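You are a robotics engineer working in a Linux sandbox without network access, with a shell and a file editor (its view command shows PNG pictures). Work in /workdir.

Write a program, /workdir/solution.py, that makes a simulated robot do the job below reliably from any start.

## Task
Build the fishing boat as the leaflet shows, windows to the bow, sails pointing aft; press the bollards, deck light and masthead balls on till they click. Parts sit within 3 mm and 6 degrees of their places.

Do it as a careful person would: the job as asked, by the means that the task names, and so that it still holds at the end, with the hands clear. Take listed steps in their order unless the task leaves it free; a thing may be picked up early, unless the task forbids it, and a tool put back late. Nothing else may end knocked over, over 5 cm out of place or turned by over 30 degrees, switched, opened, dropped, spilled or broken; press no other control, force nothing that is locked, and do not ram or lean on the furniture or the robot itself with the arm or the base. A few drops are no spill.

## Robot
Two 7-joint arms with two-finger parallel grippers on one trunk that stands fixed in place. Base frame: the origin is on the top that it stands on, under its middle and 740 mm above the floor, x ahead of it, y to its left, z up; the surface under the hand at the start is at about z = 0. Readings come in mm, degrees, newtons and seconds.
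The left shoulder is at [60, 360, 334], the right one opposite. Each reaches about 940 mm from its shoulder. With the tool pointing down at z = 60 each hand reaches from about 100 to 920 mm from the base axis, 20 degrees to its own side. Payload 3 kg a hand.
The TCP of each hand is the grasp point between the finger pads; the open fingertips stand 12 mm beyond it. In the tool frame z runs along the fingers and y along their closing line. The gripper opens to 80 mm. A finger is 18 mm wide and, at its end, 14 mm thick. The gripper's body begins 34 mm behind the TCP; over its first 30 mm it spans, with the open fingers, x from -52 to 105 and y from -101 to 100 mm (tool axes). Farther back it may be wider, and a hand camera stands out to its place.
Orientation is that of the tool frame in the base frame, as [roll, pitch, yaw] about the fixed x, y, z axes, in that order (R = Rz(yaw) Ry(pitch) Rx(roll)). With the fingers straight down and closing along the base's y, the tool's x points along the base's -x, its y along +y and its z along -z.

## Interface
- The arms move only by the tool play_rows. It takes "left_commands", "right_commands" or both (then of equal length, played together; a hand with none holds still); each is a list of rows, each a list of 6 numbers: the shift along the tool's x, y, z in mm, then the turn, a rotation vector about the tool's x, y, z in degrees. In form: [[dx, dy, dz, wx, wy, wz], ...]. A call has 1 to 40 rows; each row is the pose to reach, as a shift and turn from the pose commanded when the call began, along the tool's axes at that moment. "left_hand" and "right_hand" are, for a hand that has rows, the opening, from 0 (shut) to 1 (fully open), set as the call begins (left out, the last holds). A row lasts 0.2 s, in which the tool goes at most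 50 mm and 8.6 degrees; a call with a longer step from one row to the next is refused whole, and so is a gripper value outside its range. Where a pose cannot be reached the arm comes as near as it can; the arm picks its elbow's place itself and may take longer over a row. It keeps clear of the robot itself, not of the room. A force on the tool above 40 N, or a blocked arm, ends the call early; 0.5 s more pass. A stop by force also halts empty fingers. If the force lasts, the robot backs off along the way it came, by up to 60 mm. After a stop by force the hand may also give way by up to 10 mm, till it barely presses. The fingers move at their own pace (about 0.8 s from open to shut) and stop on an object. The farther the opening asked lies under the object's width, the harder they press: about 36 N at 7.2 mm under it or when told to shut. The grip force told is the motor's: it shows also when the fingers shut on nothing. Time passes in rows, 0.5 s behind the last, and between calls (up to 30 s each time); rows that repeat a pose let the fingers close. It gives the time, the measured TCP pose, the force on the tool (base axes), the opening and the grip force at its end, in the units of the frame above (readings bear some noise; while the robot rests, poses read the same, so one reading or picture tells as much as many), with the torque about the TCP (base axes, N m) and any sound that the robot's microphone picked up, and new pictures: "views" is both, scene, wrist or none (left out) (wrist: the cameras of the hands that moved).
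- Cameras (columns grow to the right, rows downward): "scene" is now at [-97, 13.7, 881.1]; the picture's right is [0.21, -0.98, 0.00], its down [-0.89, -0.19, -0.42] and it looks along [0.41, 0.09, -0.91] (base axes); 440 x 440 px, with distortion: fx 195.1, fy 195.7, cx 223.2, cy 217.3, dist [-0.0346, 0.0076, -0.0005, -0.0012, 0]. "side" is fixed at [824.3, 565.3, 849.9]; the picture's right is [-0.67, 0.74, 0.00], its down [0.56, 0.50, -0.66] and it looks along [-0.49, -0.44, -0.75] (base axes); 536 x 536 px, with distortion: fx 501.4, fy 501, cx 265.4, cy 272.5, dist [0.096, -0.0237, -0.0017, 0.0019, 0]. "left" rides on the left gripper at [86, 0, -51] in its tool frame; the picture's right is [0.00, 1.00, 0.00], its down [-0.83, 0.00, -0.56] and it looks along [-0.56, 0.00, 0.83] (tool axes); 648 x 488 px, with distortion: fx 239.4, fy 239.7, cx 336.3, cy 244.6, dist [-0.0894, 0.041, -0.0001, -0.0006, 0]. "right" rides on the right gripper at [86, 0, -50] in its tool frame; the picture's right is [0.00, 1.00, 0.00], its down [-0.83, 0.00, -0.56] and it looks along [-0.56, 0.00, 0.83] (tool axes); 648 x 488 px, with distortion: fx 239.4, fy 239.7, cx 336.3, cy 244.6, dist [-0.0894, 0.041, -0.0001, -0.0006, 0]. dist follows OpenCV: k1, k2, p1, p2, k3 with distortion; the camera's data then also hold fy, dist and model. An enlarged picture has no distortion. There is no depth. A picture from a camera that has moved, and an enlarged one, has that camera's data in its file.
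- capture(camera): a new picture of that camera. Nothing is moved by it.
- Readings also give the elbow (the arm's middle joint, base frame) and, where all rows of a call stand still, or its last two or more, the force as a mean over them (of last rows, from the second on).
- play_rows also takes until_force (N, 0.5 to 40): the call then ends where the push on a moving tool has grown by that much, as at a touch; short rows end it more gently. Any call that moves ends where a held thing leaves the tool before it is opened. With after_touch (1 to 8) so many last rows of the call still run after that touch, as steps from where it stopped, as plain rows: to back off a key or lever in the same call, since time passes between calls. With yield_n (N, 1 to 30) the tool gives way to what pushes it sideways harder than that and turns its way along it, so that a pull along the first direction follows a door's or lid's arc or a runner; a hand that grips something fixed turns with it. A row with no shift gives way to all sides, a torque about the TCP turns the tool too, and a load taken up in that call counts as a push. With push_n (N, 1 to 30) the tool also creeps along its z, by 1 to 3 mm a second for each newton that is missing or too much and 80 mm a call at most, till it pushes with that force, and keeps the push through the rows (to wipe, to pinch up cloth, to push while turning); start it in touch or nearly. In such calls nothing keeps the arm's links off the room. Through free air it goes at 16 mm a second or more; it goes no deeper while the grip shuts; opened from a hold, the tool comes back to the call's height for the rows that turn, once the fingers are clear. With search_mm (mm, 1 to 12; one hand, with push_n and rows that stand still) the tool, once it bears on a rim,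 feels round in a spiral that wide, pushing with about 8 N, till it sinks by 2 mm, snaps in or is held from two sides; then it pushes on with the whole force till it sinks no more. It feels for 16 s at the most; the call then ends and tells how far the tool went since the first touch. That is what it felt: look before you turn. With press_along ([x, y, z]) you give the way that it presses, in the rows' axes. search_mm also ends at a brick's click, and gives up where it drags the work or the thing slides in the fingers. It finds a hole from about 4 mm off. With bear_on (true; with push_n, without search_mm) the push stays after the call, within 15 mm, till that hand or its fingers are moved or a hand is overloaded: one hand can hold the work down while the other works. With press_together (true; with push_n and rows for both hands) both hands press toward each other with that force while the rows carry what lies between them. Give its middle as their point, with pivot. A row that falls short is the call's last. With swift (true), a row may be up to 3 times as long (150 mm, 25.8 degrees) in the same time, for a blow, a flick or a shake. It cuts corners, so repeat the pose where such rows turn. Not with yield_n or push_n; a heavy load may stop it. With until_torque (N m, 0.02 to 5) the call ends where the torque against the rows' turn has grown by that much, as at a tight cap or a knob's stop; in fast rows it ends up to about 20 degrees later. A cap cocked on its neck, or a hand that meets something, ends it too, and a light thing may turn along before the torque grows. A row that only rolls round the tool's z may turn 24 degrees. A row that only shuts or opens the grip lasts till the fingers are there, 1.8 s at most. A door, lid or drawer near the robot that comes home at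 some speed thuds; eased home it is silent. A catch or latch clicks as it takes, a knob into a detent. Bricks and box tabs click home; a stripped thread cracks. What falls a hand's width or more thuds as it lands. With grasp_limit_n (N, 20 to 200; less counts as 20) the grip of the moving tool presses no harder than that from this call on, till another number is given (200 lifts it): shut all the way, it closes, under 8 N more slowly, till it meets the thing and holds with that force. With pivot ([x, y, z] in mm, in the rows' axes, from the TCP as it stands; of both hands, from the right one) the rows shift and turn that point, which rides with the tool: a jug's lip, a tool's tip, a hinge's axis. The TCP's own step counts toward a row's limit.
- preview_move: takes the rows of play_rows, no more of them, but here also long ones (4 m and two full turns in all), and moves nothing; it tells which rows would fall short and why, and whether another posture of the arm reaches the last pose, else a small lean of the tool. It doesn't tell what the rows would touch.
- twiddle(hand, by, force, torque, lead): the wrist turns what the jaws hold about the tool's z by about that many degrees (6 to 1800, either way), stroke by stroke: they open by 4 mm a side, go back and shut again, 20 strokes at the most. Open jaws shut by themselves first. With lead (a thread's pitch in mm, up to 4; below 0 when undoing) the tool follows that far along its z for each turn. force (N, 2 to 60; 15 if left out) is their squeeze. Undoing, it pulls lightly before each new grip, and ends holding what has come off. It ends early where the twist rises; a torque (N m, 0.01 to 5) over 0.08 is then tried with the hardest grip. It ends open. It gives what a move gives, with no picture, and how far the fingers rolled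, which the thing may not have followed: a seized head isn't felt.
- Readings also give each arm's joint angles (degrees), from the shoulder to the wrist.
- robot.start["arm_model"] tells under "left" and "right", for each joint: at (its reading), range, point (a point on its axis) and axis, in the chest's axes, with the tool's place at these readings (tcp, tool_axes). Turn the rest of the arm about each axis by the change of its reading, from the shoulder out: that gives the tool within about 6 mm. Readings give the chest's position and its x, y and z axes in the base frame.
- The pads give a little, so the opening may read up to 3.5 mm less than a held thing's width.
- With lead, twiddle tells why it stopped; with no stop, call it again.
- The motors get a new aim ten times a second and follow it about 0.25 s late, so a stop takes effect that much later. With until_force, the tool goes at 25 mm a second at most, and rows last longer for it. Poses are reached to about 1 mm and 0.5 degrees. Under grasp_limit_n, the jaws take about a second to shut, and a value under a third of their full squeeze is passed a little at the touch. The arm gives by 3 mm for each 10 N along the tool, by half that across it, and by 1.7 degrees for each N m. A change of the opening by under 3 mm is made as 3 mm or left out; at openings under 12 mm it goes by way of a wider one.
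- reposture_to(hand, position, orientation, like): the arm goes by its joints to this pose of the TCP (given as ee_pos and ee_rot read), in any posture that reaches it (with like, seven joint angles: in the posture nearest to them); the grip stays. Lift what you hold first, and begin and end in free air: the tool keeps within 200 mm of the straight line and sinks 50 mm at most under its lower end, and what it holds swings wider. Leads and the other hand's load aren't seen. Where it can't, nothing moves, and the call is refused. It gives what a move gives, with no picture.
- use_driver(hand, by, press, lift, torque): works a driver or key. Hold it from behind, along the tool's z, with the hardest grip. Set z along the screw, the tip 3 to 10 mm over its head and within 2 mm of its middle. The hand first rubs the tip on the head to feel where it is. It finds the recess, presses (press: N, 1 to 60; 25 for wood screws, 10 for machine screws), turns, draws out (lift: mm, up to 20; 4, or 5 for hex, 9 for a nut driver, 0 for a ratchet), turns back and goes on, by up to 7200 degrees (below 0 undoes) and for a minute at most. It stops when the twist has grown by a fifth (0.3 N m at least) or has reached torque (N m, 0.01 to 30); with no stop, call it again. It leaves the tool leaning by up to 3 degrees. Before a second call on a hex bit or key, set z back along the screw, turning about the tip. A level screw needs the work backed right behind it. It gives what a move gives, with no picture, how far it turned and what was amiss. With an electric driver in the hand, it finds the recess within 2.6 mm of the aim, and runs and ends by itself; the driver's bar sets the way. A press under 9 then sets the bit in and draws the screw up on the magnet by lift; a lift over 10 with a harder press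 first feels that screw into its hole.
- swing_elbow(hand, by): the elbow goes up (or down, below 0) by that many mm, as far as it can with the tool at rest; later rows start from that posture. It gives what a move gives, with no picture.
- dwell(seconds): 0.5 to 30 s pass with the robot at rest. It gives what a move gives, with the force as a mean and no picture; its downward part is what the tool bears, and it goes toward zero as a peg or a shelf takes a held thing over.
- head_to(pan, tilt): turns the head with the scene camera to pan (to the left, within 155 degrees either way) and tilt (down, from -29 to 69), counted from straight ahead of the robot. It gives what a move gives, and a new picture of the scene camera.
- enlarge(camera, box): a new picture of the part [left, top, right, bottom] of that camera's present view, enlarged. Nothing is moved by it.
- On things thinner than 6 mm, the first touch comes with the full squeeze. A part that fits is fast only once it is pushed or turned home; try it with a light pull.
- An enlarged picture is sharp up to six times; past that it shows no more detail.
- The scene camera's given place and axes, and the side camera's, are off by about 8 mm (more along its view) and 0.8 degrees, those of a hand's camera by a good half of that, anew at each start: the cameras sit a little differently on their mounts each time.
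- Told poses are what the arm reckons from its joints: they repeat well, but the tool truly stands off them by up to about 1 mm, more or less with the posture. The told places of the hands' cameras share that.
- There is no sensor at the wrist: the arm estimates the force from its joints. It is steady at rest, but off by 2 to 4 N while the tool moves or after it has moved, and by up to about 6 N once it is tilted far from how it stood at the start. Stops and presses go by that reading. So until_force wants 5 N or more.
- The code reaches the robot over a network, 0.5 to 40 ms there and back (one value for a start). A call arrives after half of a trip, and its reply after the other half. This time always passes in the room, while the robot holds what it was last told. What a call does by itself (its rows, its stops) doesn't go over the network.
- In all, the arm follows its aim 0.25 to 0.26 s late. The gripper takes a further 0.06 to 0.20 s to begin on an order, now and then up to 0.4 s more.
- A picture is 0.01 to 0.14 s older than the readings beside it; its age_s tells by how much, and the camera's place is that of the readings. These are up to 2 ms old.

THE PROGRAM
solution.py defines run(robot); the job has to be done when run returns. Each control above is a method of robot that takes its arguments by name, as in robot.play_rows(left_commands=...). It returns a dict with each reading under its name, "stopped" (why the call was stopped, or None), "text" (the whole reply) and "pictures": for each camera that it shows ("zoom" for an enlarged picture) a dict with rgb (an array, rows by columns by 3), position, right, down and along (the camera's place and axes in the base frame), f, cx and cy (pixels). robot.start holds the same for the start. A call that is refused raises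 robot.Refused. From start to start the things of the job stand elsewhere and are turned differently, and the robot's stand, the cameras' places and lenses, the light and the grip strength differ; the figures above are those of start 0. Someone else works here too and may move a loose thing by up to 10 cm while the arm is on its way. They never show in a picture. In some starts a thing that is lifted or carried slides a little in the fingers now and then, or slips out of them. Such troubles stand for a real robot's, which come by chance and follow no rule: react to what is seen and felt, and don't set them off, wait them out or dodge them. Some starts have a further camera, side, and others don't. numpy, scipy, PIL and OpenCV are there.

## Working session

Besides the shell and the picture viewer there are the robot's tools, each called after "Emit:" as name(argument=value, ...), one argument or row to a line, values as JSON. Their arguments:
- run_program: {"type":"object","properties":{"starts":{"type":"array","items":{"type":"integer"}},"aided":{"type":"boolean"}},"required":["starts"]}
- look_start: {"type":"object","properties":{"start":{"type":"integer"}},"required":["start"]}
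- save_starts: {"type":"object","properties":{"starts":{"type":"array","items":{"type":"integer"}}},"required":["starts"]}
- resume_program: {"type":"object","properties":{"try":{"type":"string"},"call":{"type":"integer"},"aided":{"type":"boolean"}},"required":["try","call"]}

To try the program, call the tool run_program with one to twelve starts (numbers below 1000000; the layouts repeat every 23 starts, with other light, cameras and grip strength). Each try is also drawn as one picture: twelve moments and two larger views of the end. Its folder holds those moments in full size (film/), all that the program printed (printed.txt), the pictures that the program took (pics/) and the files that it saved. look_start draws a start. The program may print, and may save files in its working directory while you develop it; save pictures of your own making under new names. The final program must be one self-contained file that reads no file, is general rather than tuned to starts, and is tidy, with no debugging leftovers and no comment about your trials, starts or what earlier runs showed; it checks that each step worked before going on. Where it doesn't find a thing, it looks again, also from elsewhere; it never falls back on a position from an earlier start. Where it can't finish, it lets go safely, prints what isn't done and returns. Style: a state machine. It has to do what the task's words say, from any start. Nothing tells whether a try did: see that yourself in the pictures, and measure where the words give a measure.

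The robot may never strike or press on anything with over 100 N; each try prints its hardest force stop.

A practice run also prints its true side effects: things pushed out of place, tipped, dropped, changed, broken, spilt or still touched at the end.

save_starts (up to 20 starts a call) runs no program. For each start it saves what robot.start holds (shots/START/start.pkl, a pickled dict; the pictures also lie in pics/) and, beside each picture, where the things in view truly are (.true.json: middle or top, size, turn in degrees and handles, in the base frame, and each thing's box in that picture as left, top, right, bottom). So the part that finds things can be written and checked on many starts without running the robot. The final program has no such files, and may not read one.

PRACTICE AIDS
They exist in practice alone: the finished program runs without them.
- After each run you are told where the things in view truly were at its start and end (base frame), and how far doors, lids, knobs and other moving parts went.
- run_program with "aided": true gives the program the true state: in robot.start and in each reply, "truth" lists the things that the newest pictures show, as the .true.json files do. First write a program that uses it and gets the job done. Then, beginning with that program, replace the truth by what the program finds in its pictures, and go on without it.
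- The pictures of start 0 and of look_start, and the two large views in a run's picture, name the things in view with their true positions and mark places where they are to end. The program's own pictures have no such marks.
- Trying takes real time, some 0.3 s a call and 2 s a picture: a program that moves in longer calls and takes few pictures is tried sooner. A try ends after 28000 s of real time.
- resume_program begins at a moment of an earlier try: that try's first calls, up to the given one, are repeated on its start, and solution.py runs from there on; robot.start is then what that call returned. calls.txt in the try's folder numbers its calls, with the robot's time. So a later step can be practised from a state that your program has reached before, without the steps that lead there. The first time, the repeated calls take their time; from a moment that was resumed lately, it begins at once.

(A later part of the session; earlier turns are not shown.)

```bash
cd /workdir && sed -i 's/^def shares(/def fractions(/' src/a_geometry.py && sed -i 's/in shares(heights/in fractions(heights/' src/g_plan.py && sed -n 95,104p src/a_geometry.py && python3 dev/lint.py; cat src/g_plan.py
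```

```text
def span(reach, step):
    """Values from -reach to reach that include zero."""
    count = int(math.ceil(reach / step - 1e-9))
    return np.arange(-count, count + 1) * float(step)


def fractions(lengths, step):
    """Values from 0 to 1 that cut the greatest of the lengths into steps."""
    return np.linspace(0, 1, 1 + math.ceil(np.max(lengths, initial=0) / step))
unused top []

# ---------------------------------------------------------------- choosing hand, grip and postures

APPROACH = 75.0         # a hand comes straight down on a part from this high, and goes up again
HOVER = 25.0            # a held part waits this high over its peg
HAND_ROOM = 8.0         # what a hand likes to have round it among things
LEEWAY = 2.5            # how much of its margin it gives up where there is no other way
PICK_PLAY, RELEASE_PLAY = 12.0, 7.0     # how much wider than the part the fingers open
PAD_MIDDLE = frame([0, 0, 4])
TILTS = (0, 15, -15, 28, -28, 40, -40, 50, -50, 62, -62, 75, 90)
MOST_EFFORT = 4000      # how many picks are tried before it is taken that there is no way
DETOUR = 15.0           # the cost of having to take a part a second time
HULL_SLIDE, HULL_TURN = 40.0, 20.0      # how far the hull is moved and turned where it shuts a part in
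RIM_OPENING = 68.0      # the fingers' opening round the rim of its hold
# A way to take a part: the tool's pose in the base frame, in the part's axes, and there once the fingers have shut.
PICK = np.dtype([("cost", float), ("tool", float, (4, 4)), ("stance", float, (4, 4)), ("grip", float, (4, 4)),
                 ("width", float), ("opening", float), ("lean", float), ("sound", bool)])


@dataclass
class Reach:
    """A tool pose that an arm can take, with the posture from which it comes straight down to it."""

    arm: Arm
    cost: float
    index: int
    pose: np.ndarray
    posture: np.ndarray


@dataclass
class Targets:
    """Poses in which a part may be let go, with their costs and the heights of the ways down to them."""

    poses: np.ndarray
    costs: np.ndarray
    heights: np.ndarray
    rests: np.ndarray = None    # for those on the table: the poses that the part settles into

    @property
    def aside(self):
        return self.rests is not None

    def raised(self, by):
        return Targets(raised(self.poses, by), self.costs, self.heights, self.rests)


@dataclass
class Transfer:
    """How to take a part from where it is to a target."""

    part: Thing
    targets: Targets
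    cost: float
    hold: np.void           # a PICK
    pick: Reach
    place: Reach
    idle: np.ndarray        # the other arm's posture meanwhile


def likenesses(kind):
    """The turns that leave a part looking the same."""
    return np.array([frame(yaw=yaw) for yaw in np.arange(0, 360, kind.period or 15)])


def aligned(kind, pose, like):
    """The pose, turned about its own z as near to `like` as leaves the part looking the same."""
    turn = inverse(pose) @ like
    yaw = math.degrees(math.atan2(turn[1, 0] - turn[0, 1], turn[0, 0] + turn[1, 1]))
    return pose @ frame(yaw=kind.period * round(yaw / kind.period) if kind.period else yaw)


def tippings(shape, rest):
    """Poses on an edge of its foot, from which a part falls back into that rest."""
    corners, poses = carry(rest, shape.corners), []
    for way in circle(1, 0, count=4):
        edge = (corners[corners[:, 2] < 1] @ way).max()
        lean = min(0.7 * math.degrees(math.atan2(edge, carry(rest, shape.middle)[2])), 40)
        pose = frame(edge * way, rotation=spin(lean * np.cross(UP, way))) @ frame(-edge * way) @ rest
        poses.append(shifted(pose, -carry(pose, shape.corners)[:, 2].min() * UP))
    return poses


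def slant(poses):
    """How far from straight down the fingers point."""
    return np.degrees(np.arccos(np.clip(-poses[..., 2, 2], -1, 1)))


def hand_bottoms(poses, openings):
    """How low the hand reaches at the tool poses, its margin included."""
    centres = hand_centres(poses, np.broadcast_to(openings, len(poses)))
    return np.min(centres[..., 2] - HAND["radius"] - HAND["room"], 1)


def letting_go(poses, widths, aside):
    """Tool poses for letting go of a part, raised where the hand would meet the table; and what each costs."""
    drops = np.maximum(0.5 - hand_bottoms(poses, widths + RELEASE_PLAY), 0)
    useless = (slant(poses) > 95) | (np.abs(poses[:, 2, 1]) > 0.3) | (drops > 12 * aside)
    return raised(poses, drops), np.where(useless, np.inf, drops ** 2 / 6)


def awkwardness(arm, q):
    tight = np.maximum(25 - np.minimum(q - arm.low, arm.high - q), 0)
    return (np.sum(tight ** 2, -1) / 200 + np.maximum(60 - q[..., 3], 0) / 6
            + np.abs(q[..., 2]) / 45 + np.abs(q[..., 4]) / 70 + 3 * (np.abs(q[..., 4]) > 90))


def pad_overlaps(grips, reach, heights):
    """Along how many mm of a side's height the pads bear within `reach` of its middle; the grips are in its axes."""
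    overlaps = []
    for inwards in (-3, 0, 3) if reach else (0,):
        along = np.clip(grips[:, 0, 3:] + inwards, -reach, reach)
        points = np.stack(np.broadcast_arrays(along, 0, np.arange(*heights, 0.5)), -1) - grips[:, None, :3, 3]
        x, _, z = np.moveaxis(points @ grips[:, :3, :3], -1, 0)
        overlaps.append(0.5 * np.sum((np.abs(x) < 8) & (z > -4.5) & (z < 10.5), 1))
    return np.max(overlaps, 0)


def level_sides(part):
    """The sides across which the fingers can close about level: (the part's like pose, side, the tool's yaw)."""
    found, sides = {}, part.kind.sides + part.kind.edgewise * (part.parent is None)
    for steepest, turn, side, flip in itertools.product((0.15, 0.35), likenesses(part.kind), sides, (0, 180)):
        x, y, z = (part.pose @ turn @ side.axes)[:3, 1]
        yaw = math.degrees(math.atan2(-x, y)) + flip
        if abs(z) < steepest:
            found.setdefault(round(yaw / 5) % 72, (part.pose @ turn, side, yaw))
    return list(found.values())


def picks(kind, like, side, yaw, options, rough=False):
    """The picks by one side of a part, raised where the hand would meet what the part rests on.

    options: rows of (tilt, height, offset, lean, roll, skew, shift). With a lean, the hand comes down aslant; with the
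    last three, the fingers push the part into line as they shut. A rough pick may pinch a round part off its middle.
    """
    axes, width, length, heights, swing = side.axes, side.width, side.length, side.heights, abs(side.swing)
    tilt, height, offset, lean, roll, skew, shift = options.T
    none = np.zeros(len(options))
    _, across, rise = (frame(yaw=-yaw) @ like @ axes)[:3, 1]
    slope = math.degrees(math.atan(rise / across)) * (abs(rise) > (0.06 if length > 3 else 0.15))
    aims = nudges(np.c_[carry(like @ axes, np.c_[offset, none, height]), none, none, none + yaw])
    aims = aims @ frame(rotation=spin([slope, 0, 0]))
    tilted = frame(rotation=FINGERS_DOWN) @ nudges(np.outer(tilt, np.eye(6)[4])) @ inverse(PAD_MIDDLE)
    askew = nudges(np.outer(skew, np.eye(6)[5])) @ nudges(np.c_[none, shift, none, roll, none, none])
    opening = (width + PICK_PLAY + 2 * np.abs(shift) + np.hypot(roll, skew) * (0.15 + width / 200) + 0.6 * swing
               + 0.5 * abs(slope))
    found = np.zeros(len(options), PICK)
    found["width"], found["opening"] = width, np.minimum(opening, 80)
    floor = carry(like, kind.shape.corners)[:, 2].min()
    aims = raised(aims, np.maximum(floor + 1 - hand_bottoms(aims @ askew @ tilted, found["opening"]), 0))
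    found["tool"] = aims @ askew @ tilted
    found["stance"] = inverse(like) @ found["tool"]
    found["grip"] = inverse(like @ frame(yaw=side.swing)) @ aims @ tilted
    higher_pad = raised(aims, (width / 2 + np.abs(shift)) * np.abs(np.radians(roll))) @ tilted
    overlap, pinch = (pad_overlaps(inverse(like @ axes) @ higher_pad, max(length / 2 - 2, reach), heights)
                      for reach in (0, 0.15 * width * (rough and not length)))
    flaw = np.maximum(side.bite - np.maximum(overlap, pinch), 0) + np.maximum(opening - 84, 0)
    found["sound"], found["lean"] = flaw == 0, lean
    unusual = 0.3 * (axes[1, 1] < 1) if length else 5 * np.sqrt(1 - axes[1, 1])
    spinning = 0 if length else np.maximum(np.abs(skew) - 15, 0)        # a round part may spin out of line instead
    found["cost"] = (np.abs(tilt) / 7 + np.abs(height - np.clip(side.holds[0], *heights)) / 7 + unusual
                     + np.abs(offset) / (3 + length / 6) + np.maximum(9 - overlap, 0) / 1.5 + 10 * flaw
                     + np.hypot(roll, skew) / 6 + np.abs(shift) / 6 + spinning / 2 + lean + (swing + abs(slope)) / 4)
    return found


def crowding(room, enough=HAND_ROOM):
    """What a lack of room costs."""
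    return 0.4 * (enough - room) + 4 * np.maximum(-room, 0)


class Planner:
    """Finds reaches and transfers that keep clear of the world."""

    def __init__(self, world):
        self.world = world
        self.effort = 0     # how many picks have been tried for the question in hand

    def rests(self, arm):
        """Postures with the hand drawn up out of the way, the best first."""
        q = np.array([(turn, lean, 0, 105, 0, 75 - lean, -45) for turn in (0, -40, 25, -80, 50)
                      for lean in (-45, -25, -5)], float)
        bulk = arm.bulk[arm.bulk["link"] > 1]
        return q[self.world.room(arm.centres(q, bulk), bulk) > TRAVEL_ROOM - 1]

    def idles(self, arm):
        """A few such postures for the other arm."""
        return self.rests(self.world.other(arm))[::3]

    def parking(self, arm, idle):
        """What it costs to bring the other arm into the posture `idle`."""
        return np.abs(idle - self.world.postures[self.world.other(arm)]).max() / 100

    def hand_room(self, poses, heights, openings, skip=(), enough=HAND_ROOM, lean=0.0):
        """The least room that a hand has as it comes down to each tool pose; it may end right over something."""
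        heights, openings, lean = (np.broadcast_to(value, len(poses)) for value in (heights, openings, lean))
        room = np.full(len(poses), enough)
        for share in fractions(heights, 13) ** 1.4:
            alive = np.flatnonzero(room > -LEEWAY)
            centres = hand_centres(raised(poses[alive], share * heights[alive], lean[alive]), openings[alive])
            found = self.world.room(centres, HAND, skip, enough)
            counts = (found < 0) | (share * heights[alive] > 10) | (heights[alive] == 0)
            room[alive] = np.where(counts, np.minimum(room[alive], found), room[alive])
        return room

    def hand_costs(self, poses, heights, openings, skip=(), enough=HAND_ROOM):
        """For each tool pose, what the hand's lack of room costs; infinite if it can't come down to it."""
        room = self.hand_room(poses, heights, openings, skip, enough)
        return np.where(room >= 0, crowding(room, enough), np.inf)

    def reach(self, arm, poses, costs, heights, skip=(), idle=None, near=None, limit=np.inf, lean=0.0):
        """The cheapest of the tool poses to which the arm can come straight down from those heights."""
        heights, lean = (np.broadcast_to(value, len(poses)) for value in (heights, lean))
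        usable = np.flatnonzero(costs < limit)
        index, q = arm.postures(poses[usable])
        index = usable[index]
        near = self.world.postures[arm] if near is None else near
        cost = costs[index] + awkwardness(arm, q) + np.abs(q - near).max(1) / 120
        order = np.flatnonzero((cost < limit) & (arm.slack(q) > 5))
        order = order[np.argsort(cost[order])]
        order = np.r_[order[:24], order[24::1 + len(order) // 600]]
        for some in np.split(order, range(24, len(order), 150)) if len(order) else ():
            at, room = q[some], self.world.arm_room(arm, q[some], arm.bulk, skip, idle)
            for share in fractions(heights, 30)[1:]:
                some, at, room = some[room > -LEEWAY], at[room > -LEEWAY], room[room > -LEEWAY]
                if len(some):
                    ahead = arm.follow(at, raised(poses, share * heights, lean)[index[some]])
                    smooth = (np.abs(ahead - at).max(1) < 16) & (arm.slack(ahead) > 4)
                    at = np.where(smooth[:, None], ahead, at)
                    room = np.minimum(room, np.where(smooth, self.world.arm_room(arm, at, arm.bulk, skip, idle), -99))
            total = np.where((room > -LEEWAY) & self.world.untried(arm, at, 20),
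                             cost[some] + 0.4 * crowding(room, TRAVEL_ROOM), np.inf)
            if np.isfinite(total).any():
                best = total.argmin()
                return Reach(arm, total[best], index[some[best]], poses[index[some[best]]], at[best])
        return None

    def viewpoint(self, arm, point, distance, slants=(10, 25, 40), skip=(), side=None, idle=None):
        """A reach from which the hand's camera has the point in free view; `side` is the way to look from."""
        sight = CAMERA_MOUNT[:3, 3] + distance * CAMERA_MOUNT[:3, :3] @ unit([0, -0.1, 1])
        options = grid(np.array(slants, float), np.arange(0.0, 360, 20))
        poses = np.array([tool_pose(point, yaw, 28 - aslant) @ frame(-sight) for aslant, yaw in options])
        eyes = (poses @ CAMERA_MOUNT)[:, :3, 3]
        costs = np.abs(options[:, 0] - slants[0]) / 15 + 2.5 * self.hand_costs(poses, 0, 80, enough=TRAVEL_ROOM)
        if side is not None:
            costs += 4 * (1 - unit((eyes - point)[:, :2]) @ unit(side))
        screens = self.world.screens(skip)
        costs += [10 * screened(eye, np.array([point], float), screens, 6)[0] for eye in eyes]
        return self.reach(arm, poses, costs, 0, idle=idle)

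    def prod(self, arm, part, idle):
        """A reach that puts the shut fingertips on top of a part."""
        top = carry(part.pose, part.shape.high * UP) + 3 * UP
        options = grid([0.0, 10.0, -10.0], np.arange(0.0, 360, 15))
        poses = np.array([tool_pose(top, yaw, tilt) @ frame([0, 0, -FINGERTIP]) for tilt, yaw in options])
        costs = np.abs(options[:, 0]) / 4 + self.hand_costs(poses, APPROACH, 0, [part])
        return self.reach(arm, poses, costs, APPROACH, [part], idle)

    def rim_grip(self, arm, idle):
        """A reach that puts the fingers round the rim of the hull's hold."""
        options = grid(span(24, 8), [0.0, 180.0])
        poses = self.world.hull.pose @ [tool_pose([HOLD + x, 0, DECK + FINGERTIP + 2], yaw) for x, yaw in options]
        costs = np.abs(options[:, 0] + 16) / 16 + self.hand_costs(poses, APPROACH, RIM_OPENING)
        return self.reach(arm, poses, costs, APPROACH, idle=idle)

    def seats(self, step):
        """The targets on the boat for a step. A sail may first go on its mast turned, to be taken anew from there."""
        turns = likenesses(step.kind)
        detours = np.zeros(len(turns))
        if step.kind.swivels and self.world.parts[step].parent is not self.world.hull:
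            turns, detours = [frame(yaw=yaw) for yaw in (0, 50, -50, 100, -100, 150, -150)], [0, *[DETOUR] * 6]
        early = np.repeat(np.array(step.early, float), len(turns))
        poses = np.tile(self.world.hull.pose @ frame(step.seat) @ turns, (len(step.early), 1, 1))
        return Targets(raised(poses, early), early / 12 + np.tile(detours, len(step.early)),
                       np.maximum(step.slide + HOVER - early, 50))

    def free_spots(self, part, bare):
        """The targets on the table, out of the bare points, that leave the most room to take the part again."""
        world = self.world
        bare = bare[world.on_table(bare, 90) & (bare[:, 0] > 120)]
        away = np.linalg.norm(bare[:, :2] - part.pose[:2, 3], axis=1)
        low = world.clearance(bare + 10 * UP, part.shape.radius + 50, [part]) - part.shape.radius
        worth = low + 0.5 * world.clearance(bare + 100 * UP, 150, [part]) - away / 30
        for arm in world.arms:
            worth -= np.maximum(np.abs(np.linalg.norm((bare - arm.shoulder)[:, :2], axis=1) - 500) - 200, 0) / 8
        worth[(low < 12) | (away < 30)] = -np.inf
        rests = part.kind.rests if lean_of(part.pose) > 60 else part.kind.usual_rests
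        rests = [rest @ turn for rest, _ in rests if lean_of(rest) < 112 or min(lean_of(rest), lean_of(part.pose)) > 150
                 for turn in (np.eye(4), frame(yaw=180))[:1 + (lean_of(rest) > 45 and part.kind.period < 360)]]
        ways = [(rest, rest, lean_of(rest) / 8) for rest in rests]
        ways += [(pose, rest, lean_of(rest) / 8 + 3) for rest in rests if lean_of(rest) < lean_of(part.pose) - 45
                 for pose in tippings(part.shape, rest)]
        found, most = [], worth.max(initial=-np.inf)
        while np.isfinite(worth).any() and len(found) < 5 * 12 * len(ways):
            spot = bare[worth.argmax()]
            found += [(frame(spot, yaw) @ pose, frame(spot, yaw) @ rest, cost + (most - worth.max()) / 5)
                      for pose, rest, cost in ways for yaw in range(0, 360, 30)]
            worth[np.linalg.norm(bare - spot, axis=1) < 110] = -np.inf
        poses, rests = (np.reshape([way[k] for way in found], (-1, 4, 4)) for k in (0, 1))
        return Targets(poses, np.array([way[2] for way in found]), np.full(len(found), APPROACH), rests)

    def placing(self, arm, part, hold, targets, idle=None, near=None, limit=np.inf):
        """The best reach that puts the held part on one of the targets."""
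        poses, costs = letting_go(targets.poses @ hold["grip"], hold["width"], targets.aside)
        costs += targets.costs
        some = costs < limit
        costs[some] += self.hand_costs(poses[some], targets.heights[some], hold["width"] + RELEASE_PLAY, [part])
        some = costs < limit
        costs[some] += np.where(self.hand_room(poses[some], 0, hold["width"], [part]) < -0.5, np.inf, 0)
        return self.reach(arm, poses, costs, targets.heights, [part], idle, near, limit)

    def lift(self, part):
        """How far a part has to be lifted to come free."""
        fitted = [step for step, own in self.world.parts.items() if own is part and part.parent is self.world.hull]
        return max([APPROACH, *(step.slide + HOVER for step in fitted)])

    def square_picks(self, part):
        """The picks that hold a part squarely, in groups of one grip."""
        found = np.concatenate([
            picks(part.kind, like, side, yaw, grid(TILTS, side.holds, span(0.3 * side.length - 4, 8), *[[0]] * 4))
            for like, side, yaw in level_sides(part)] or [np.zeros(0, PICK)])
        found = found[found["sound"]]
        found["cost"] += self.hand_costs(found["tool"], self.lift(part), found["opening"])
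        found = found[np.isfinite(found["cost"])]
        grips = np.unique(found["grip"].round(1) + 0.0, axis=0, return_inverse=True)[1].ravel()
        return [found[grips == k] for k in np.unique(grips)]

    def rough_picks(self, part, targets):
        """Picks that are good enough to set a part aside on those targets, in groups; bred from random ones."""
        random, found = np.random.default_rng(0), [np.zeros(0, PICK)]
        sides = level_sides(part)
        for like, side, yaw in sides:
            length, (low, high) = side.length, side.heights
            bounds = np.array([(-36, low - 5, -length / 2 - 9, 0, -16, -42, -28),
                               (66, high + 8, length / 2 + 9, 1.4, 16, 42, 28)])
            parents = max(12, 200 // len(sides))
            options = random.uniform(*bounds, (30 * parents, 7))
            options[:, 3] *= random.random(len(options))
            options[:, 4:] *= random.random((len(options), 3)) < 0.5
            for scatter in 0.08 * 0.85 ** np.arange(12):
                tried = picks(part.kind, like, side, yaw, options, rough=True)
                room = self.hand_room(tried["tool"], APPROACH, tried["opening"], lean=tried["lean"])
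                tried["cost"] += crowding(room)
                found.append(tried[tried["sound"] & (room > -LEEWAY)])
                options = np.repeat(options[np.argsort(tried["cost"])[:parents]], 10, 0)
                change = random.normal(0, scatter, options.shape) * (random.random(options.shape) < 0.5)
                options = np.clip(options + change * np.ptp(bounds, axis=0), *bounds)
        found = np.concatenate(found)
        found = found[np.argsort(found["cost"])]
        found = found[np.sort(np.unique(np.round(7 * found["tool"][:, :3, :3]) + 0.0, axis=0, return_index=True)[1])]
        outlook = np.full(len(found), np.inf)
        for k in np.unique(targets.poses[:, 2].round(1) + 0.0, axis=0, return_index=True)[1]:
            costs = letting_go(targets.poses[k] @ found["grip"], found["width"], True)[1]
            outlook = np.minimum(outlook, found["cost"] + costs + targets.costs[k])
        found = found[np.argsort(outlook)[:np.isfinite(outlook).sum()]]
        return [found[k:k + 30] for k in range(0, len(found), 30)]

    def transfer(self, part, targets, groups=None):
        """The cheapest way to bring the part to one of the targets, or None."""
        best = None
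        groups = sorted(self.square_picks(part) if groups is None else groups, key=lambda group: group["cost"].min())
        rests = {arm: self.idles(arm) for arm in self.world.arms}
        for choice, group, arm in itertools.product(range(4), groups, self.world.arms):
            if choice >= len(rests[arm]) or (choice and best and best.cost < 16):
                continue
            idle = rests[arm][choice]
            base = 2 * choice + self.parking(arm, idle)
            spare = (best.cost if best else np.inf) - base
            if spare < group["cost"].min() + 2 or self.effort > MOST_EFFORT:
                continue
            self.effort += 1
            pick = self.reach(arm, group["tool"], group["cost"], self.lift(part), [part], idle, limit=spare - 1,
                              lean=group["lean"])
            if pick:
                hold = group[pick.index].copy()
                place = self.placing(arm, part, hold, targets, idle, pick.posture, spare - pick.cost)
                if place and pick.cost + place.cost < spare:
                    best = Transfer(part, targets, base + pick.cost + place.cost, hold, pick, place, idle)
        return best

    def fitting(self, step):
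        """The cheapest transfer that puts a step's part on the boat, in its place or fit to be set straight."""
        part, targets, hull = self.world.parts[step], self.seats(step), self.world.hull
        while True:
            transfer = self.transfer(part, targets)
            if transfer is None or targets.costs[transfer.place.index] < DETOUR:
                return transfer
            turned = targets.poses[transfer.place.index]
            with self.world.supposing({part: (turned, hull)}):
                if self.fitting(step):
                    return transfer
            targets.costs[targets.poses[:, :3, 0] @ turned[:3, 0] > 0.99] = np.inf

    def ahead(self, todo, step):
        """The world as it will be when that step's turn has come."""
        hull = self.world.hull
        return self.world.supposing({self.world.parts[earlier]: (hull.pose @ frame(earlier.seat), hull)
                                     for earlier in todo[:todo.index(step)]})

    def staging(self, todo, step, bare, twice=True):
        """A transfer that sets a step's part down where it can be taken to its seat, or else be set down once more."""
        part, stopovers = self.world.parts[step], []
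        targets = self.free_spots(part, bare)
        groups = self.rough_picks(part, targets)
        for _ in range(8):
            transfer = self.transfer(part, targets, groups)
            if transfer is None:
                break
            rest = targets.rests[transfer.place.index]
            with self.ahead(todo, step), self.world.supposing({part: (rest, None)}):
                if self.fitting(step):
                    return transfer
            stopovers.append((transfer, rest))
            near = np.linalg.norm(targets.rests[:, :3, 3] - rest[:3, 3], axis=1) < 60
            alike = np.abs(targets.rests[:, :3, :3] - rest[:3, :3])[..., 2 * (not part.kind.period)].max(1) < 0.7
            targets.costs[near] += np.where(alike[near], np.inf, 2)
            targets.costs[np.abs(targets.rests[:, 2, :3] @ rest[2, :3]) > 0.9] += 3 * (lean_of(rest) > 45)
        for transfer, rest in stopovers[:3 * twice]:
            with self.world.supposing({part: (rest, None)}):
                if self.staging(todo, step, bare, twice=False):
                    return transfer
        return None

    def cost_aside(self, part, bare):
        targets = self.free_spots(part, bare)
        transfer = self.transfer(part, targets, self.rough_picks(part, targets))
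        return transfer.cost if transfer else np.inf

    def boxed_in(self, todo, step, bare):
        """Whether a step's part will be out of the hands' reach, or much harder to take, when its turn comes."""
        part = self.world.parts[step]
        with self.ahead(todo, step):
            if self.fitting(step):
                return False
            later = self.cost_aside(part, bare)
        return later == np.inf or self.cost_aside(part, bare) < later - 3

    def alone(self, part):
        """The world without the other parts."""
        return self.world.supposing({other: (frame(-1000 * UP), None)
                                     for other in self.world.parts.values() if other is not part})

    def stuck(self, todo, step, bare):
        """Whether a step can't be done even by setting its part aside while no other part is in the way."""
        with self.ahead(todo, step):
            if self.fitting(step):
                return False
        with self.alone(self.world.parts[step]):
            return not self.staging(todo, step, bare)

    def better_berth(self, todo, part, bare):
        """A pose near by for the hull in which it leaves most room round a part, and no step is stuck; or None."""
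        world, hull, skin = self.world, self.world.hull, HULL.shape.surface(8)
        found = []
        for shift, turn in itertools.product(circle(HULL_SLIDE, 0, count=12), (0, HULL_TURN, -HULL_TURN)):
            way = [shifted(hull.pose, share * shift) @ frame(yaw=share * turn) for share in (0.5, 1)]
            if all(world.clearance(carry(pose, skin), 10, world.riders(hull)).min() > 8 for pose in way):
                with self.alone(part), world.supposing({hull: (way[-1], None)}):
                    found.append((self.cost_aside(part, bare) + abs(turn) / 20, way[-1]))
        for cost, pose in sorted(found, key=lambda option: option[0])[:6]:
            with world.supposing({hull: (pose, None)}):
                if cost < np.inf and not any(self.stuck(todo, step, bare) for step in todo):
                    return pose
        return None
```

```bash
cd /workdir && cat src/j_builder.py
```

```text
# ---------------------------------------------------------------- the job

MID_LOOK = 35.0         # an empty hand takes a second look this high over its grip
LAST_LOOK = 3.0         # a held part gets a last look this high over its peg
TRIAL_PRESS, GENTLE_PRESS, FIRM_PRESS = 9.0, 15.0, 29.0     # N: on a rim, against rubbing, and to make a part click
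# Where to feel for a peg, from its measured place: along the camera's view, where that is least sure, and across.
FEELERS = ((0, 0), (1.7, 0), (-1.7, 0), (0, 1.7), (0, -1.7), (3.4, 0), (-3.4, 0), (0, 0))
TOLERANCES = (2.5, 3.5, 5.0)    # how proud (mm), how turned and how tipped (degrees) a fitted part may look
ATTEMPTS = 40           # how often one step may look round, plan or recover


class State(enum.Enum):
    LOOK_ROUND = enum.auto()
    CALIBRATE = enum.auto()
    SEARCH = enum.auto()
    SURVEY = enum.auto()
    MAKE_ROOM = enum.auto()
    PLAN = enum.auto()
    APPROACH = enum.auto()
    TAKE = enum.auto()
    CARRY = enum.auto()
    SET_ASIDE = enum.auto()
    SIGHT = enum.auto()
    AIM = enum.auto()
    SET_ON = enum.auto()
    PRESS = enum.auto()
    LIFT_OFF = enum.auto()
    LET_GO = enum.auto()
    PUSH_HOME = enum.auto()
    CHECK = enum.auto()
    RECOVER = enum.auto()
    PUT_DOWN = enum.auto()
    GIVE_UP = enum.auto()
    FINISH = enum.auto()
    DONE = enum.auto()


class Builder:
    """The state machine. Each state is a method that returns the next state."""

    def __init__(self, robot):
        self.world = World(robot.start)
        self.hands = {arm: Hand(robot, self.world, arm) for arm in self.world.arms}
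        self.planner = Planner(self.world)
        self.scout = Scout(robot, self.world)
        self.scout.measure_table(self.scout.head_view(robot.start["pictures"]["scene"]), 250)
        self.uncalibrated = list(self.hands.values())
        self.todo = list(STEPS)
        self.put_off = set()        # the steps that there is no way to do till something else has been cleared away
        self.cramped = None         # the parts to be set aside ahead of their turn, with the tries left for each
        self.berth = None           # where the hull goes to make room for one of them; it is moved only once
        self.attempts = Counter()   # at each step, since the last one was done
        self.rounds = 0             # how often the head has looked round
        self.feelers = []           # the offsets that are left to try for its peg
        self.setbacks = 0           # how often the held part's way had to be planned anew
        self.rejected = False       # the step's part is on the boat, but has to be taken and set on again
        self.pushes = 0             # how often the fingertips have pressed on it
        self.felt = False           # they have felt how high it stands
        self.trouble = None         # the latest thing that went wrong
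        self.hints = []             # where lost parts may well be: (point, how far round it)
        self.overview = None        # the head's picture of the table
        self.unconfirmed = []       # the things that a hand's camera is still to look at
        self.transfer = None        # the plan for the part in work
        self.hand = None            # the hand that carries it out
        self.views = []             # close views of the part before it is gripped
        self.seat = None            # where the part is to end, as last measured

    def run(self, state=State.LOOK_ROUND):
        while state is not State.DONE:
            self.planner.effort = 0
            if state in (State.LOOK_ROUND, State.PLAN, State.RECOVER):
                self.attempts[self.step] += 1
                state = state if self.attempts[self.step] <= ATTEMPTS else State.GIVE_UP
            try:
                state = getattr(self, state.name.lower())()
            except (Trouble, ArithmeticError, LookupError, ValueError) as trouble:
                self.trouble, state = trouble, State.RECOVER

    @property
    def step(self):
        """The leaflet's next step, passing over those that are put off and those that build on them."""
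        free = (step for k, step in enumerate(self.todo) if step not in self.put_off
                and all(math.dist(step.seat[:2], under.seat[:2]) > 25 for under in self.todo[:k]))
        return next(free, self.todo[0])

    @property
    def part(self):
        return self.transfer.part

    @property
    def target(self):
        return self.transfer.place.pose @ inverse(self.transfer.hold["grip"])

    def can_rest(self, hand, rest):
        return hand.stands_at(rest) or self.world.arm_room(hand.arm, rest, hand.arm.spheres, [hand.load])[0] > -LEEWAY

    def park(self, hand, rests=None):
        for rest in self.planner.rests(hand.arm) if rests is None else rests:
            if self.can_rest(hand, rest):
                return hand.travel(rest)
        raise Blocked(f"no place to park the {hand.name} arm")

    def go(self, reach, idle):
        """Parks the other arm and travels to the reach, which is not tried again if that fails."""
        hand, other = self.hands[reach.arm], self.hands[self.world.other(reach.arm)]
        try:
            if not self.can_rest(other, idle):
                self.park(hand)
            self.park(other, [idle])
            hand.travel(reach.posture)
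        except Blocked:
            self.world.refused[reach.arm].append(reach.posture)
            raise
        return hand

    def go_best(self, find_reach, hands=None):
        """Sends the hand with the cheapest reach there; returns that hand, or None if neither has a reach."""
        options = []
        for hand in hands or [hand for hand in self.hands.values() if not hand.load]:
            for idle in self.planner.idles(hand.arm):
                reach = find_reach(hand.arm, idle)
                if reach:
                    options.append((reach.cost + self.planner.parking(hand.arm, idle), reach, idle))
                    break
        return self.go(*min(options, key=lambda option: option[0])[1:]) if options else None

    def go_and_look(self, point, distance, hands=None, **how):
        return self.go_best(lambda arm, idle: self.planner.viewpoint(arm, point, distance, idle=idle, **how), hands)

    def look_round(self):
        """With the arms out of the way, in another place each time, the head finds the hull, rack and leaflet."""
        self.rounds += 1
        for hand in self.hands.values():
            self.park(hand, np.roll(self.planner.rests(hand.arm), 3 - 3 * self.rounds, 0))
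        self.overview = self.scout.head_zoom()
        if not self.scout.find_furniture(self.overview):
            raise Trouble("the hull, the rack or the leaflet is not to be seen")
        self.scout.measure_table(self.overview, 250)
        self.world.unknown = min(self.world.unknown, 110.0)
        self.unconfirmed = [self.world.rack]
        return State.CALIBRATE if self.uncalibrated else State.SEARCH

    def calibrate(self):
        """One hand learns how its camera sits, from three views of the hull."""
        hand, hull = self.uncalibrated[0], self.world.hull.pose
        middle = carry(hull, DECK * UP)
        hull_views, finger_views = [], []
        for side in ((-1, 0), (0.4, -hand.arm.side), (0.4, hand.arm.side)):
            if self.go_and_look(middle, 240, [hand], slants=(20, 10), side=side, skip=[self.world.hull]):
                hull_views.append(self.scout.wide(hand))
                finger_views.append(hand.look(hand.pose[:3, 3], 62))
        hull = calibrate(hand, hull, hull_views, finger_views) if len(hull_views) > 1 else None
        if hull is None:
            raise Trouble(f"the {hand.name} camera's pictures of the hull don't agree")
        if len(self.uncalibrated) == len(self.hands):
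            self.scout.realign(self.overview, hull)
        self.uncalibrated.remove(hand)
        self.scout.scan(hand)
        if self.uncalibrated:
            return State.CALIBRATE
        self.scout.note_bare(self.overview)
        return State.SEARCH

    def next_target(self):
        """The point of the table where a missing part is likeliest to be."""
        spots = [(point, 25.0) for point, radius in self.scout.spots(self.overview) if radius < 65 and not self.hints]
        target = self.scout.next_target([*self.hints, *spots, (self.world.hull.pose[:3, 3], 300.0)])
        if target is None:
            self.scout.start_over()
            self.scout.tumbled |= {part.kind for part in self.world.parts.values() if part.pose is None}
            self.attempts[self.step] += ATTEMPTS // 4
            raise Trouble("a part is nowhere to be seen")
        return target

    def search(self):
        """Looks at one more piece of the table, till the rack has been seen from near by and every part is found."""
        if self.world.complete and not self.unconfirmed:
            if self.world.unknown:
                self.scout.map_clutter()
            self.hints = []
            return State.SURVEY if self.cramped is None else State.PLAN
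        hand = self.go_and_look(self.unconfirmed.pop().pose[:3, 3] if self.unconfirmed else self.next_target(), 350)
        if hand and not self.scout.scan(hand):
            return State.LOOK_ROUND
        return State.SEARCH

    def miss(self, part, point, reach):
        """Notes that a part has to be looked for round a point."""
        part.local = part.parent = None
        self.rejected, self.pushes, self.felt = False, 0, False
        self.scout.lost |= {step for step in self.todo if self.world.parts[step] is part}
        self.hints.append((point, reach))
        self.scout.start_over()
        return State.SEARCH

    def survey(self):
        """Finds the parts that the growing boat would box in, and whether the hull shuts one of them in already."""
        planner, parts, bare = self.planner, self.world.parts, self.scout.cells[self.scout.bare]
        steps = [step for step in self.todo if planner.boxed_in(self.todo, step, bare)]
        self.cramped = {parts[step]: 4 for step in steps}
        for step in steps if self.berth is None else ():
            if planner.stuck(self.todo, step, bare):
                self.berth = planner.better_berth(self.todo, parts[step], bare)
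                return State.PLAN if self.berth is None else State.MAKE_ROOM
        return State.PLAN

    def make_room(self):
        """Slides the hull a little over the table, holding it by the rim of its hold."""
        hull, berth = self.world.hull, self.berth
        planned, self.cramped, self.berth = hull.pose, None, None
        hand = self.go_best(self.planner.rim_grip)
        if hand:
            hand.release(RIM_OPENING)
            if not self.scout.scan(hand):
                return State.LOOK_ROUND
            hand.dive()
            if not hand.glide(hull.pose @ inverse(planned) @ raised(hand.pose, -APPROACH), 5, until_force=10):
                raise Blocked("the fingers didn't get round the rim of the hold")
            hand.play(STANDSTILL, 0)
            grip = inverse(hull.pose) @ hand.pose
            hand.glide(berth @ grip, 2, until_force=20)
            moved = hand.pose @ inverse(grip)
            hull.put(frame(moved[:3, 3] * [1, 1, 0], yaw_of(moved)))
            hull.evidence, self.unconfirmed = 0.0, [hull]
            hand.release(RIM_OPENING)
            hand.withdraw()
        self.berth = berth
        return State.SEARCH

    def next_transfer(self):
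        """What brings the job on: saving a part from being boxed in, the step itself, or making the step possible."""
        planner, parts, bare = self.planner, self.world.parts, self.scout.cells[self.scout.bare]
        for step in self.todo[1:]:
            transfer = self.cramped.get(parts[step]) and planner.staging(self.todo, step, bare)
            if transfer:
                self.cramped[parts[step]] -= 1
                return transfer
        part = parts[self.step]
        neighbours = [step for step in self.todo if parts[step].parent is None and parts[step] is not part
                      and gap(parts[step].pose, part.pose) < 150]
        clearings = filter(None, (planner.staging(self.todo, step, bare, twice=False) for step in neighbours))
        return (planner.fitting(self.step) or (part.parent is None and planner.staging(self.todo, self.step, bare))
                or min(clearings, key=lambda way: way.cost + gap(way.part.pose, part.pose) / 4, default=None))

    def plan(self):
        if self.hand and self.hand.load:
            self.transfer.place = None
            self.setbacks += 1
            return State.CARRY
        if not self.world.complete:
            return State.SEARCH
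        if self.world.parts[self.step].parent is self.world.hull and not self.rejected:
            return State.CHECK
        self.transfer = self.next_transfer()
        if not self.transfer:
            step = self.step
            if not any(self.world.refused.values()):
                self.put_off.add(step)
            self.world.forget_refusals()
            self.unconfirmed = [self.world.parts[step]]
            self.attempts[step] += ATTEMPTS // 5
            raise Trouble(f"no way to bring the {step.name} to its place")
        self.hand = self.hands[self.transfer.pick.arm]
        return State.APPROACH

    def approach(self):
        """Goes to where the part is expected, and makes sure that it still lies there."""
        hand, part, transfer, hold = self.hand, self.part, self.transfer, self.transfer.hold
        planned = transfer.pick.pose @ inverse(hold["stance"])
        self.go(transfer.pick, transfer.idle)
        hand.release(hold["opening"])
        if not self.scout.scan(hand):
            return State.LOOK_ROUND
        if part.pose is not None and gap(part.pose, planned) > 15:
            return State.SEARCH
        view = part.pose is not None and self.scout.find_again(hand, part)
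        if not view:
            return self.miss(part, planned[:3, 3], 100.0)
        found = aligned(part.kind, part.pose, planned)
        room = self.planner.hand_room((found @ hold["stance"])[None], APPROACH, hold["opening"], [part],
                                      lean=hold["lean"])[0]
        if gap(found, planned) > 6 or angle(found, planned) > 8 or room <= -LEEWAY:
            return State.SEARCH
        part.put(found, part.parent)
        self.views = [view]
        return State.TAKE

    def take(self):
        """Comes down round the part in two stages, measuring it at each, then grips and lifts it."""
        hand, part, hold = self.hand, self.part, self.transfer.hold
        pose, parent, top = part.pose, part.parent, hand.pose[2, 3]
        hand.dive(hold["lean"])
        for height, pace in ((MID_LOOK, 12), (0.0, 5)):
            if not hand.glide(raised(pose @ hold["stance"], height, hold["lean"]), pace, until_force=10):
                self.world.refused[hand.arm].append(self.transfer.pick.posture)
                raise Blocked("the fingers didn't get round the part")
            self.views.append(self.scout.close_view(hand, part))
            pose = self.scout.triangulate(self.views, part, pose)
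            if pose is None:
                raise Trouble("the part is not where it was")
        if not hand.grasp(part, pose, hold):
            hand.release(hold["opening"])
            self.world.refused[hand.arm].append(self.transfer.pick.posture)
            raise Trouble("the grip missed the part")
        if not hand.withdraw(**({"until_force": 14} if parent else {})) and parent:
            hand.way_out = top
            hand.glide(pose @ hand.grip, 5, until_force=10)
            hand.let_go(hold["opening"], pose, parent)
            if part.kind.clicks:        # it is fast after all
                return self.tick_off()
            raise Blocked("the part didn't come free")
        self.setbacks = 0
        return State.CARRY

    def replan_place(self, choices):
        """Finds a new way to put the part down as it sits in the fingers, or else lets the table undo its sag."""
        hand, transfer = self.hand, self.transfer
        idles = [transfer.idle, *self.planner.idles(hand.arm)]
        for grip, targets in [*((hand.grip, targets) for targets in choices), (hand.first_grip, self.free_spots())]:
            transfer.hold["grip"] = grip
            for drop, idle in itertools.product((0, 2, 4), idles):
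                place = self.planner.placing(hand.arm, self.part, transfer.hold, targets.raised(drop), idle)
                if place:
                    hand.grip, transfer.targets, transfer.place, transfer.idle = grip, targets.raised(drop), place, idle
                    return
        self.world.forget_refusals()
        raise Blocked("no way to put the part down")

    def free_spots(self):
        return self.planner.free_spots(self.part, self.scout.cells[self.scout.bare])

    def carry(self):
        """Brings the held part over its target, and looks how it sits in the fingers.

        A part that has twice failed to go on is rather set aside, to be gripped anew.
        """
        transfer = self.transfer
        if transfer.place is None:
            seats, spots = self.planner.seats(self.step), self.free_spots()
            anew = self.setbacks > 1 and not self.step.racked
            self.replan_place([spots] if transfer.targets.aside else [spots, seats] if anew else [seats, spots])
        self.go(transfer.place, transfer.idle)
        if transfer.targets.aside and self.setbacks:
            return State.SET_ASIDE
        self.scout.measure_grip(self.hand)
        if self.has_slid():
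            return State.PLAN
        self.feelers = list(FEELERS)
        return State.SET_ASIDE if transfer.targets.aside else State.SIGHT

    def has_slid(self):
        """Whether the part sits so differently in the fingers that the plan no longer holds."""
        transfer, grip, index = self.transfer, self.hand.grip, self.transfer.place.index
        room = self.planner.hand_room((self.target @ grip)[None], transfer.targets.heights[index],
                                      transfer.hold["width"] + RELEASE_PLAY, [self.part])[0]
        return room <= -LEEWAY or gap(transfer.hold["grip"], grip) > 6 or angle(transfer.hold["grip"], grip) > 7

    def set_aside(self):
        """Lowers the part on to the table, to take it anew from there."""
        hand, part, transfer = self.hand, self.part, self.transfer
        hand.dive()
        hand.glide(shifted(self.target, 7 * UP) @ hand.grip, 5, until_force=8)
        hand.glide(shifted(self.target, -1 * UP) @ hand.grip, 1.5, until_force=6)
        if gap(part.pose, self.target) > 6:
            if self.setbacks:
                return State.PUT_DOWN
            raise Trouble("something lies where the part was to be set down")
        hand.let_go(transfer.hold["width"] + RELEASE_PLAY, transfer.targets.rests[transfer.place.index])
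        if lean_of(part.pose) > 45:
            self.scout.tumbled.add(part.kind)
        self.cramped.pop(part, None)
        return State.PLAN

    def sight(self):
        """Measures the seat from above. The hand draws back from a masthead, which the held part would hide."""
        hand = self.hand
        if self.step.on in (FORE_MAST, AFT_MAST):
            hand.glide(shifted(hand.pose, 25 * np.cross(hand.pose[:3, 1], UP)), 10, until_force=10)
        wide = self.scout.wide(hand)
        if self.scout.track(wide, self.world.hull) is False:
            return State.LOOK_ROUND
        self.seat = self.scout.measure_seat(hand, self.step, wide)
        if self.step.kind.swivels:
            self.seat = self.seat @ frame(yaw=50 * round(yaw_of(inverse(self.seat) @ self.target) / 50))
        hand.dive()
        return State.AIM

    def seated_tool(self, height):
        """The tool's pose with the held part that high over its seat."""
        return aligned(self.part.kind, self.seat, self.part.pose) @ frame(height * UP) @ self.hand.grip

    def height(self):
        """How high the held part is over its seat."""
        return (inverse(self.seat) @ self.part.pose)[2, 3]

    def last_height(self):
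        """How high over its seat the held part is to be let go."""
        return max(self.target[2, 3] - self.seat[2, 3], 0) + 0.6

    def aim(self):
        """Brings the held part close over its peg, looking again at how it sits in the fingers."""
        hand, across = self.hand, self.hand.pose[:3, 1]
        feeler = np.dot(self.feelers.pop(0), [np.cross(across, UP), across])
        for _ in range(3):
            if not hand.glide(shifted(self.seated_tool(self.step.slide + LAST_LOOK), feeler), 8, until_force=14):
                self.world.refused[hand.arm].append(self.transfer.place.posture)
                raise Blocked(f"something is in the way over the {self.step.name}'s place")
            self.scout.measure_grip(hand)
            if self.has_slid():
                hand.withdraw()
                return State.PLAN
            aimed = shifted(self.seated_tool(self.height()), feeler)
            if gap(hand.pose, aimed) < 0.7 and angle(hand.pose, aimed) < 1.5:
                break
        hand.tare()
        return State.PRESS if self.step.kind.clicks else State.SET_ON

    def sink(self, height, pace):
        """Goes down along the peg till the held part is that high over its seat, or meets something."""
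        self.hand.glide(shifted(self.hand.pose, (height - self.height()) * self.seat[:3, 2]), pace, until_force=7)

    def bear_down(self, force, travel):
        """Presses on the held part, and looks whether it has given way in the fingers instead."""
        self.hand.press(force, travel)
        if not self.hand.clicked:
            self.scout.measure_grip(self.hand, pressed=True)

    def lower(self, height, pace):
        """Brings the held part down to that height, pressing gently where it rubs; tells whether it got there."""
        for _ in range(4):
            self.sink(height, pace)
            stop = self.height()
            if stop > height + 1:
                self.bear_down(GENTLE_PRESS, min(stop - height, 5))
            if self.height() < height + 1 or self.height() > stop - 3:
                break
        return self.height() < height + 2.5

    def set_on(self):
        """Slides the part down its peg, slowly at first."""
        end = self.last_height()
        if self.lower(max(self.step.slide - 4.5, end), 1.5) and (self.lower(end, 2.5) or self.height() < end + 10):
            return State.LET_GO
        return State.LIFT_OFF

    def press(self):
        """Presses the held part on: lightly till it is past the rim of its peg, and only then firmly."""
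        self.sink(self.last_height() + 1, 1.5)
        for force, depth in ((TRIAL_PRESS if self.feelers else FIRM_PRESS, 2.5), (FIRM_PRESS, 4)):
            self.bear_down(force, self.height() + 0.6)
            if self.hand.clicked:
                break
            if self.height() > self.step.slide - depth:
                return State.LIFT_OFF
        return State.LET_GO

    def lift_off(self):
        """The part has met the rim of its peg: lifts it, to try a little to the side."""
        self.hand.withdraw()
        if not self.feelers:
            raise Trouble(f"the {self.step.name} doesn't go on")
        return State.SIGHT

    def let_go(self):
        seat = aligned(self.part.kind, self.seat, self.world.hull.pose)
        self.rejected, self.pushes, self.felt = False, 0, False
        self.hand.let_go(self.transfer.hold["width"] + RELEASE_PLAY, seat, self.world.hull)
        return State.CHECK

    def push_home(self):
        """Presses the part on with the shut fingertips, which also feel how high it stands."""
        part = self.part
        self.pushes += 1
        hand = self.go_best(lambda arm, idle: self.planner.prod(arm, part, idle))
        if hand:
            self.hand = hand
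            hand.release(0)
            self.scout.track(self.scout.wide(hand), self.world.hull)
            hand.dive()
            hand.clicked = False
            top, tip = part.shape.high * UP, FINGERTIP * UP
            hand.grope(shifted(hand.pose, carry(part.pose, top + 5 * UP) - carry(hand.pose, tip)), 5, 8)
            hand.tare()
            hand.press(FIRM_PRESS if part.kind.clicks else GENTLE_PRESS, 12 + max(self.faults()[0], 0))
            if part.kind.clicks:
                part.put(shifted(part.pose, (carry(hand.pose, tip) - carry(part.pose, top)) * UP), self.world.hull)
                self.felt = True
            hand.withdraw()
        return State.CHECK

    def faults(self):
        """How far the step's part stands proud of its seat, and by how much it is turned and tipped."""
        local, period = self.part.local, self.part.kind.period
        return np.array([local[2, 3] - self.step.seat[2], period and abs(wrap(yaw_of(local), period)), lean_of(local)])

    def look_from_abeam(self, part, distance):
        """Takes a free hand to see a part on the boat from the side, a sail from half aft; the view, or None."""
        hull = self.world.hull.pose
        side = hull[:2, 1] * np.sign(part.local[1, 3].round(-1) or -hull[:2, 1] @ hull[:2, 3])
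        side = side - part.kind.swivels * part.pose[:2, 0]
        hand = self.go_and_look(carry(part.pose, part.shape.middle), distance, slants=(40, 30, 50, 20), side=side,
                                skip=[part])
        if hand:
            self.scout.track(self.scout.wide(hand), self.world.hull)
            return self.scout.close_view(hand, part, 14)
        return None

    def inspect(self):
        """Measures the part on the boat, from a second side if one picture leaves doubt; tells whether it is there."""
        step, part, kind = self.step, self.part, self.step.kind
        views = [self.scout.close_view(self.hand, part, 14)]
        if not kind.swivels:
            sighting = self.scout.measure_fitted(views, step, self.world.seat(step))
            plain = sighting.credible and (not kind.tokens or facing(views, kind, part.pose) > 0.3)
            if (kind.clicks and sighting.cover > 0.4) or (plain and (self.faults() <= TOLERANCES).all()):
                return True
        view = self.look_from_abeam(part, 200)
        sighting = self.scout.measure_fitted([*views, view] if view else views, step, self.world.seat(step))
        return sighting.cover > 0.25 and (kind.clicks or sighting.share > 0.3)

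    def check(self):
        """A part is in place once it has clicked, or is seen or felt there. Else it is pressed, retaken or sought."""
        step, part = self.step, self.part
        if not (step.kind.clicks and self.hand.clicked):
            if not (self.faults()[0] > -3.5 if self.felt else self.inspect()):
                return self.miss(part, part.pose[:3, 3], 150.0)
            proud, turned, tipped = self.faults() > TOLERANCES
            if self.pushes < 2 and (proud or tipped or step.kind.clicks):
                return State.PUSH_HOME
            if turned or tipped or step.kind.clicks or self.faults()[0] > 5:
                self.rejected = True
                return State.PLAN
        return self.tick_off()

    def tick_off(self):
        self.part.local = frame(self.step.seat, yaw_of(self.part.local))
        self.todo.remove(self.step)
        self.attempts, self.put_off, self.rejected = Counter(), set(), False
        self.world.forget_refusals()
        return State.PLAN if self.todo else State.FINISH

    def recover(self):
        """Gets the hands into free air, notes a part that has slipped, and picks the job up from what is known."""
        hand = self.hand
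        if isinstance(self.trouble, Slipped) and hand.load:
            self.scout.tumbled.add(self.part.kind)
            if hand.still_holds():
                return State.PUT_DOWN
            hand.load = None
            self.miss(self.part, hand.pose[:3, 3], 80.0)
        for hand in self.hands.values():
            hand.withdraw()
        return State.LOOK_ROUND if self.uncalibrated else State.SEARCH

    def put_down(self):
        """Lowers the held part till it touches, however it hangs: over a free spot, unless it is low down already."""
        hand, part = self.hand, self.part
        if hand.way_out == -np.inf:
            with contextlib.suppress(Blocked):
                self.replan_place([self.free_spots()])
                self.go(self.transfer.place, self.transfer.idle)
            hand.dive()
        hand.grope(shifted(hand.pose, -hand.pose[2, 3] * UP), 3, 8)
        hand.let_go(self.transfer.hold["width"] + PICK_PLAY, part.pose)
        self.scout.tumbled.add(part.kind)
        return self.miss(part, hand.pose[:3, 3], 80.0)

    def give_up(self):
        """Puts down what is held, and tells what is not done."""
        with contextlib.suppress(Trouble):
            self.recover()
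            if self.hand and self.hand.load:
                self.put_down()
        print(f"Not done: {', '.join(step.name for step in self.todo)} ({self.trouble}).")
        return State.FINISH

    def finish(self):
        for hand in self.hands.values():
            with contextlib.suppress(Trouble):
                self.park(hand)
        return State.DONE


def run(robot):
    Builder(robot).run()
```

```bash
cd /workdir && python3 - <<'E'
s=open('dev/p2.py').read()
s=s.replace("st=b.survey(); _print(n,'cramped',","b.planner.effort=0; st=b.survey(); _print(n,'effort',b.planner.effort,'cramped',")
s=s.replace("            T=b.next_transfer()\n","            b.planner.effort=0; T=b.next_transfer()\n            if b.planner.effort>1500: _print(n,b.step.name,'effort',b.planner.effort)\n")
open('dev/p2.py','w').write(s)
E
python3 build.py dev/tail.py dev/opt.py; ls runs | tail -50 | tr '\n' ' '; (timeout 560 python3 dev/p2.py 36_120 36_73 > /tmp/p2a.txt 2>&1 &) ; timeout 560 python3 dev/p2.py 36_133 38_176 > /tmp/p2b.txt 2>&1; cut -c1-200 /tmp/p2a.txt /tmp/p2b.txt
```

```text
035_start96 036_start115 036_start116 036_start117 036_start120 036_start125 036_start128 036_start129 036_start133 036_start21 036_start3 036_start73 036_start96 037_start144 037_start145 037_start146 037_start147 037_start149 037_start150 037_start153 037_start154 037_start155 037_start157 037_start158 037_start160 038_start161 038_start162 038_start163 038_start164 038_start165 038_start166 038_start171 038_start174 038_start175 038_start176 038_start179 038_start182 039_start1000 039_start1001 039_start1002 039_start1003 039_start1004 039_start1005 039_start1006 039_start1007 039_start1008 039_start1009 040_start164 041_start164 042_start164 36_120 effort 1624 cramped [] 97s
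36_120 teal fish load ASIDE teal fish load left cost 3.5 (pick 2.4 place 1.1) w32/44 grip [ 0.   0.2 24.8][0, 0, 0, 0, 0, 0] tilt 0 slant 0/0 23.1s 1 1 1 0.0s
36_120 deck light     ASIDE deck light left cost 16.8 (pick 4.5 place 11.6) w16/28 grip [-6.3 -0.  10.8][0, 0, 0, 0, 0, -1] tilt 90 slant 0/0 9.8s 1 1 1 0.1s
36_120 total 153s
36_73 effort 2150 cramped [] 69s
36_73 teal fish load right cost 20.5 (pick 13.4 place 7.1) w44/56 grip [-9.   0.  22.9] tilt 15 slant 15/15 8.3s 1 2 1 0.2s
36_73 wheelhouse     ASIDE wheelhouse right cost 11.1 (pick 9.7 place 1.4) w46/65 grip [-0.9  0.  26.5][0, 2, 0, 5, 0, 6] tilt 8 slant 9/8 16.8s 1 3 3 2.0s
36_73 deck light     ASIDE deck light right cost 41.5 (pick 27.3 place 14.2) w16/76 grip [-7.5 -0.  -2.6][2, -23, 3, -7, 0, 6] tilt 140 slant 50/50 3.3s 1 2 1 0.2s
36_73 red side lamp  ASIDE red side lamp right cost 10.7 (pick 9.2 place 0.7) w13/26 grip [ 0.8 -0.  15.1][0, 0, 0, 1, 0, 6] tilt 12 slant 12/12 7.9s 1 2 2 0.3s
36_133 effort 2258 cramped [] 70s
36_133 teal fish load ASIDE teal fish load left cost 13.1 (pick 12.5 place 0.6) w32/44 grip [ -0.  -23.9  23.1][0, 0, 0, 0, 0, 0] tilt 17 slant 17/17 12.4s 1 2 2 0.6s
36_133 white sail     right cost 30.3 (pick 13.0 place 17.3) w16/28 grip [ 2.8  1.1 74.6] tilt 50 slant 50/50 12.9s 1 3 2 0.4s
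36_133 aft masthead b ASIDE fore masthead ball left cost 14.7 (pick 12.3 place 1.6) w15/27 grip [ 0.5  0.  15. ][0, 0, 0, 0, 0, 0] tilt 8 slant 8/8 8.0s 1 2 1 0.7s
36_133 total 132s
38_176 effort 1033 cramped ['fore masthead ball'] 80s
38_176 winch drum     ASIDE fore masthead ball right cost 18.4 (pick 15.0 place 3.4) w15/33 grip [-3.6 -0.  16.9][0, -3, 0, -1, 0, 0] tilt 52 slant 52/52 7.6s 1 1 2 0.1s
38_176 deckhouse      ASIDE deckhouse left cost 11.5 (pick 9.9 place 0.2) w54/74 grip [46.8  0.  24. ][0, 1, 0, 6, 0, 14] tilt 12 slant 13/12 12.8s 1 1 1 0.1s
38_176 deck light     ASIDE deck light left cost 20.3 (pick 7.3 place 12.2) w16/28 grip [-8.5 -0.   8.9][0, 0, 0, 1, 0, 1] tilt 122 slant 32/32 20.7s 1 1 2 0.3s
38_176 total 138s
```

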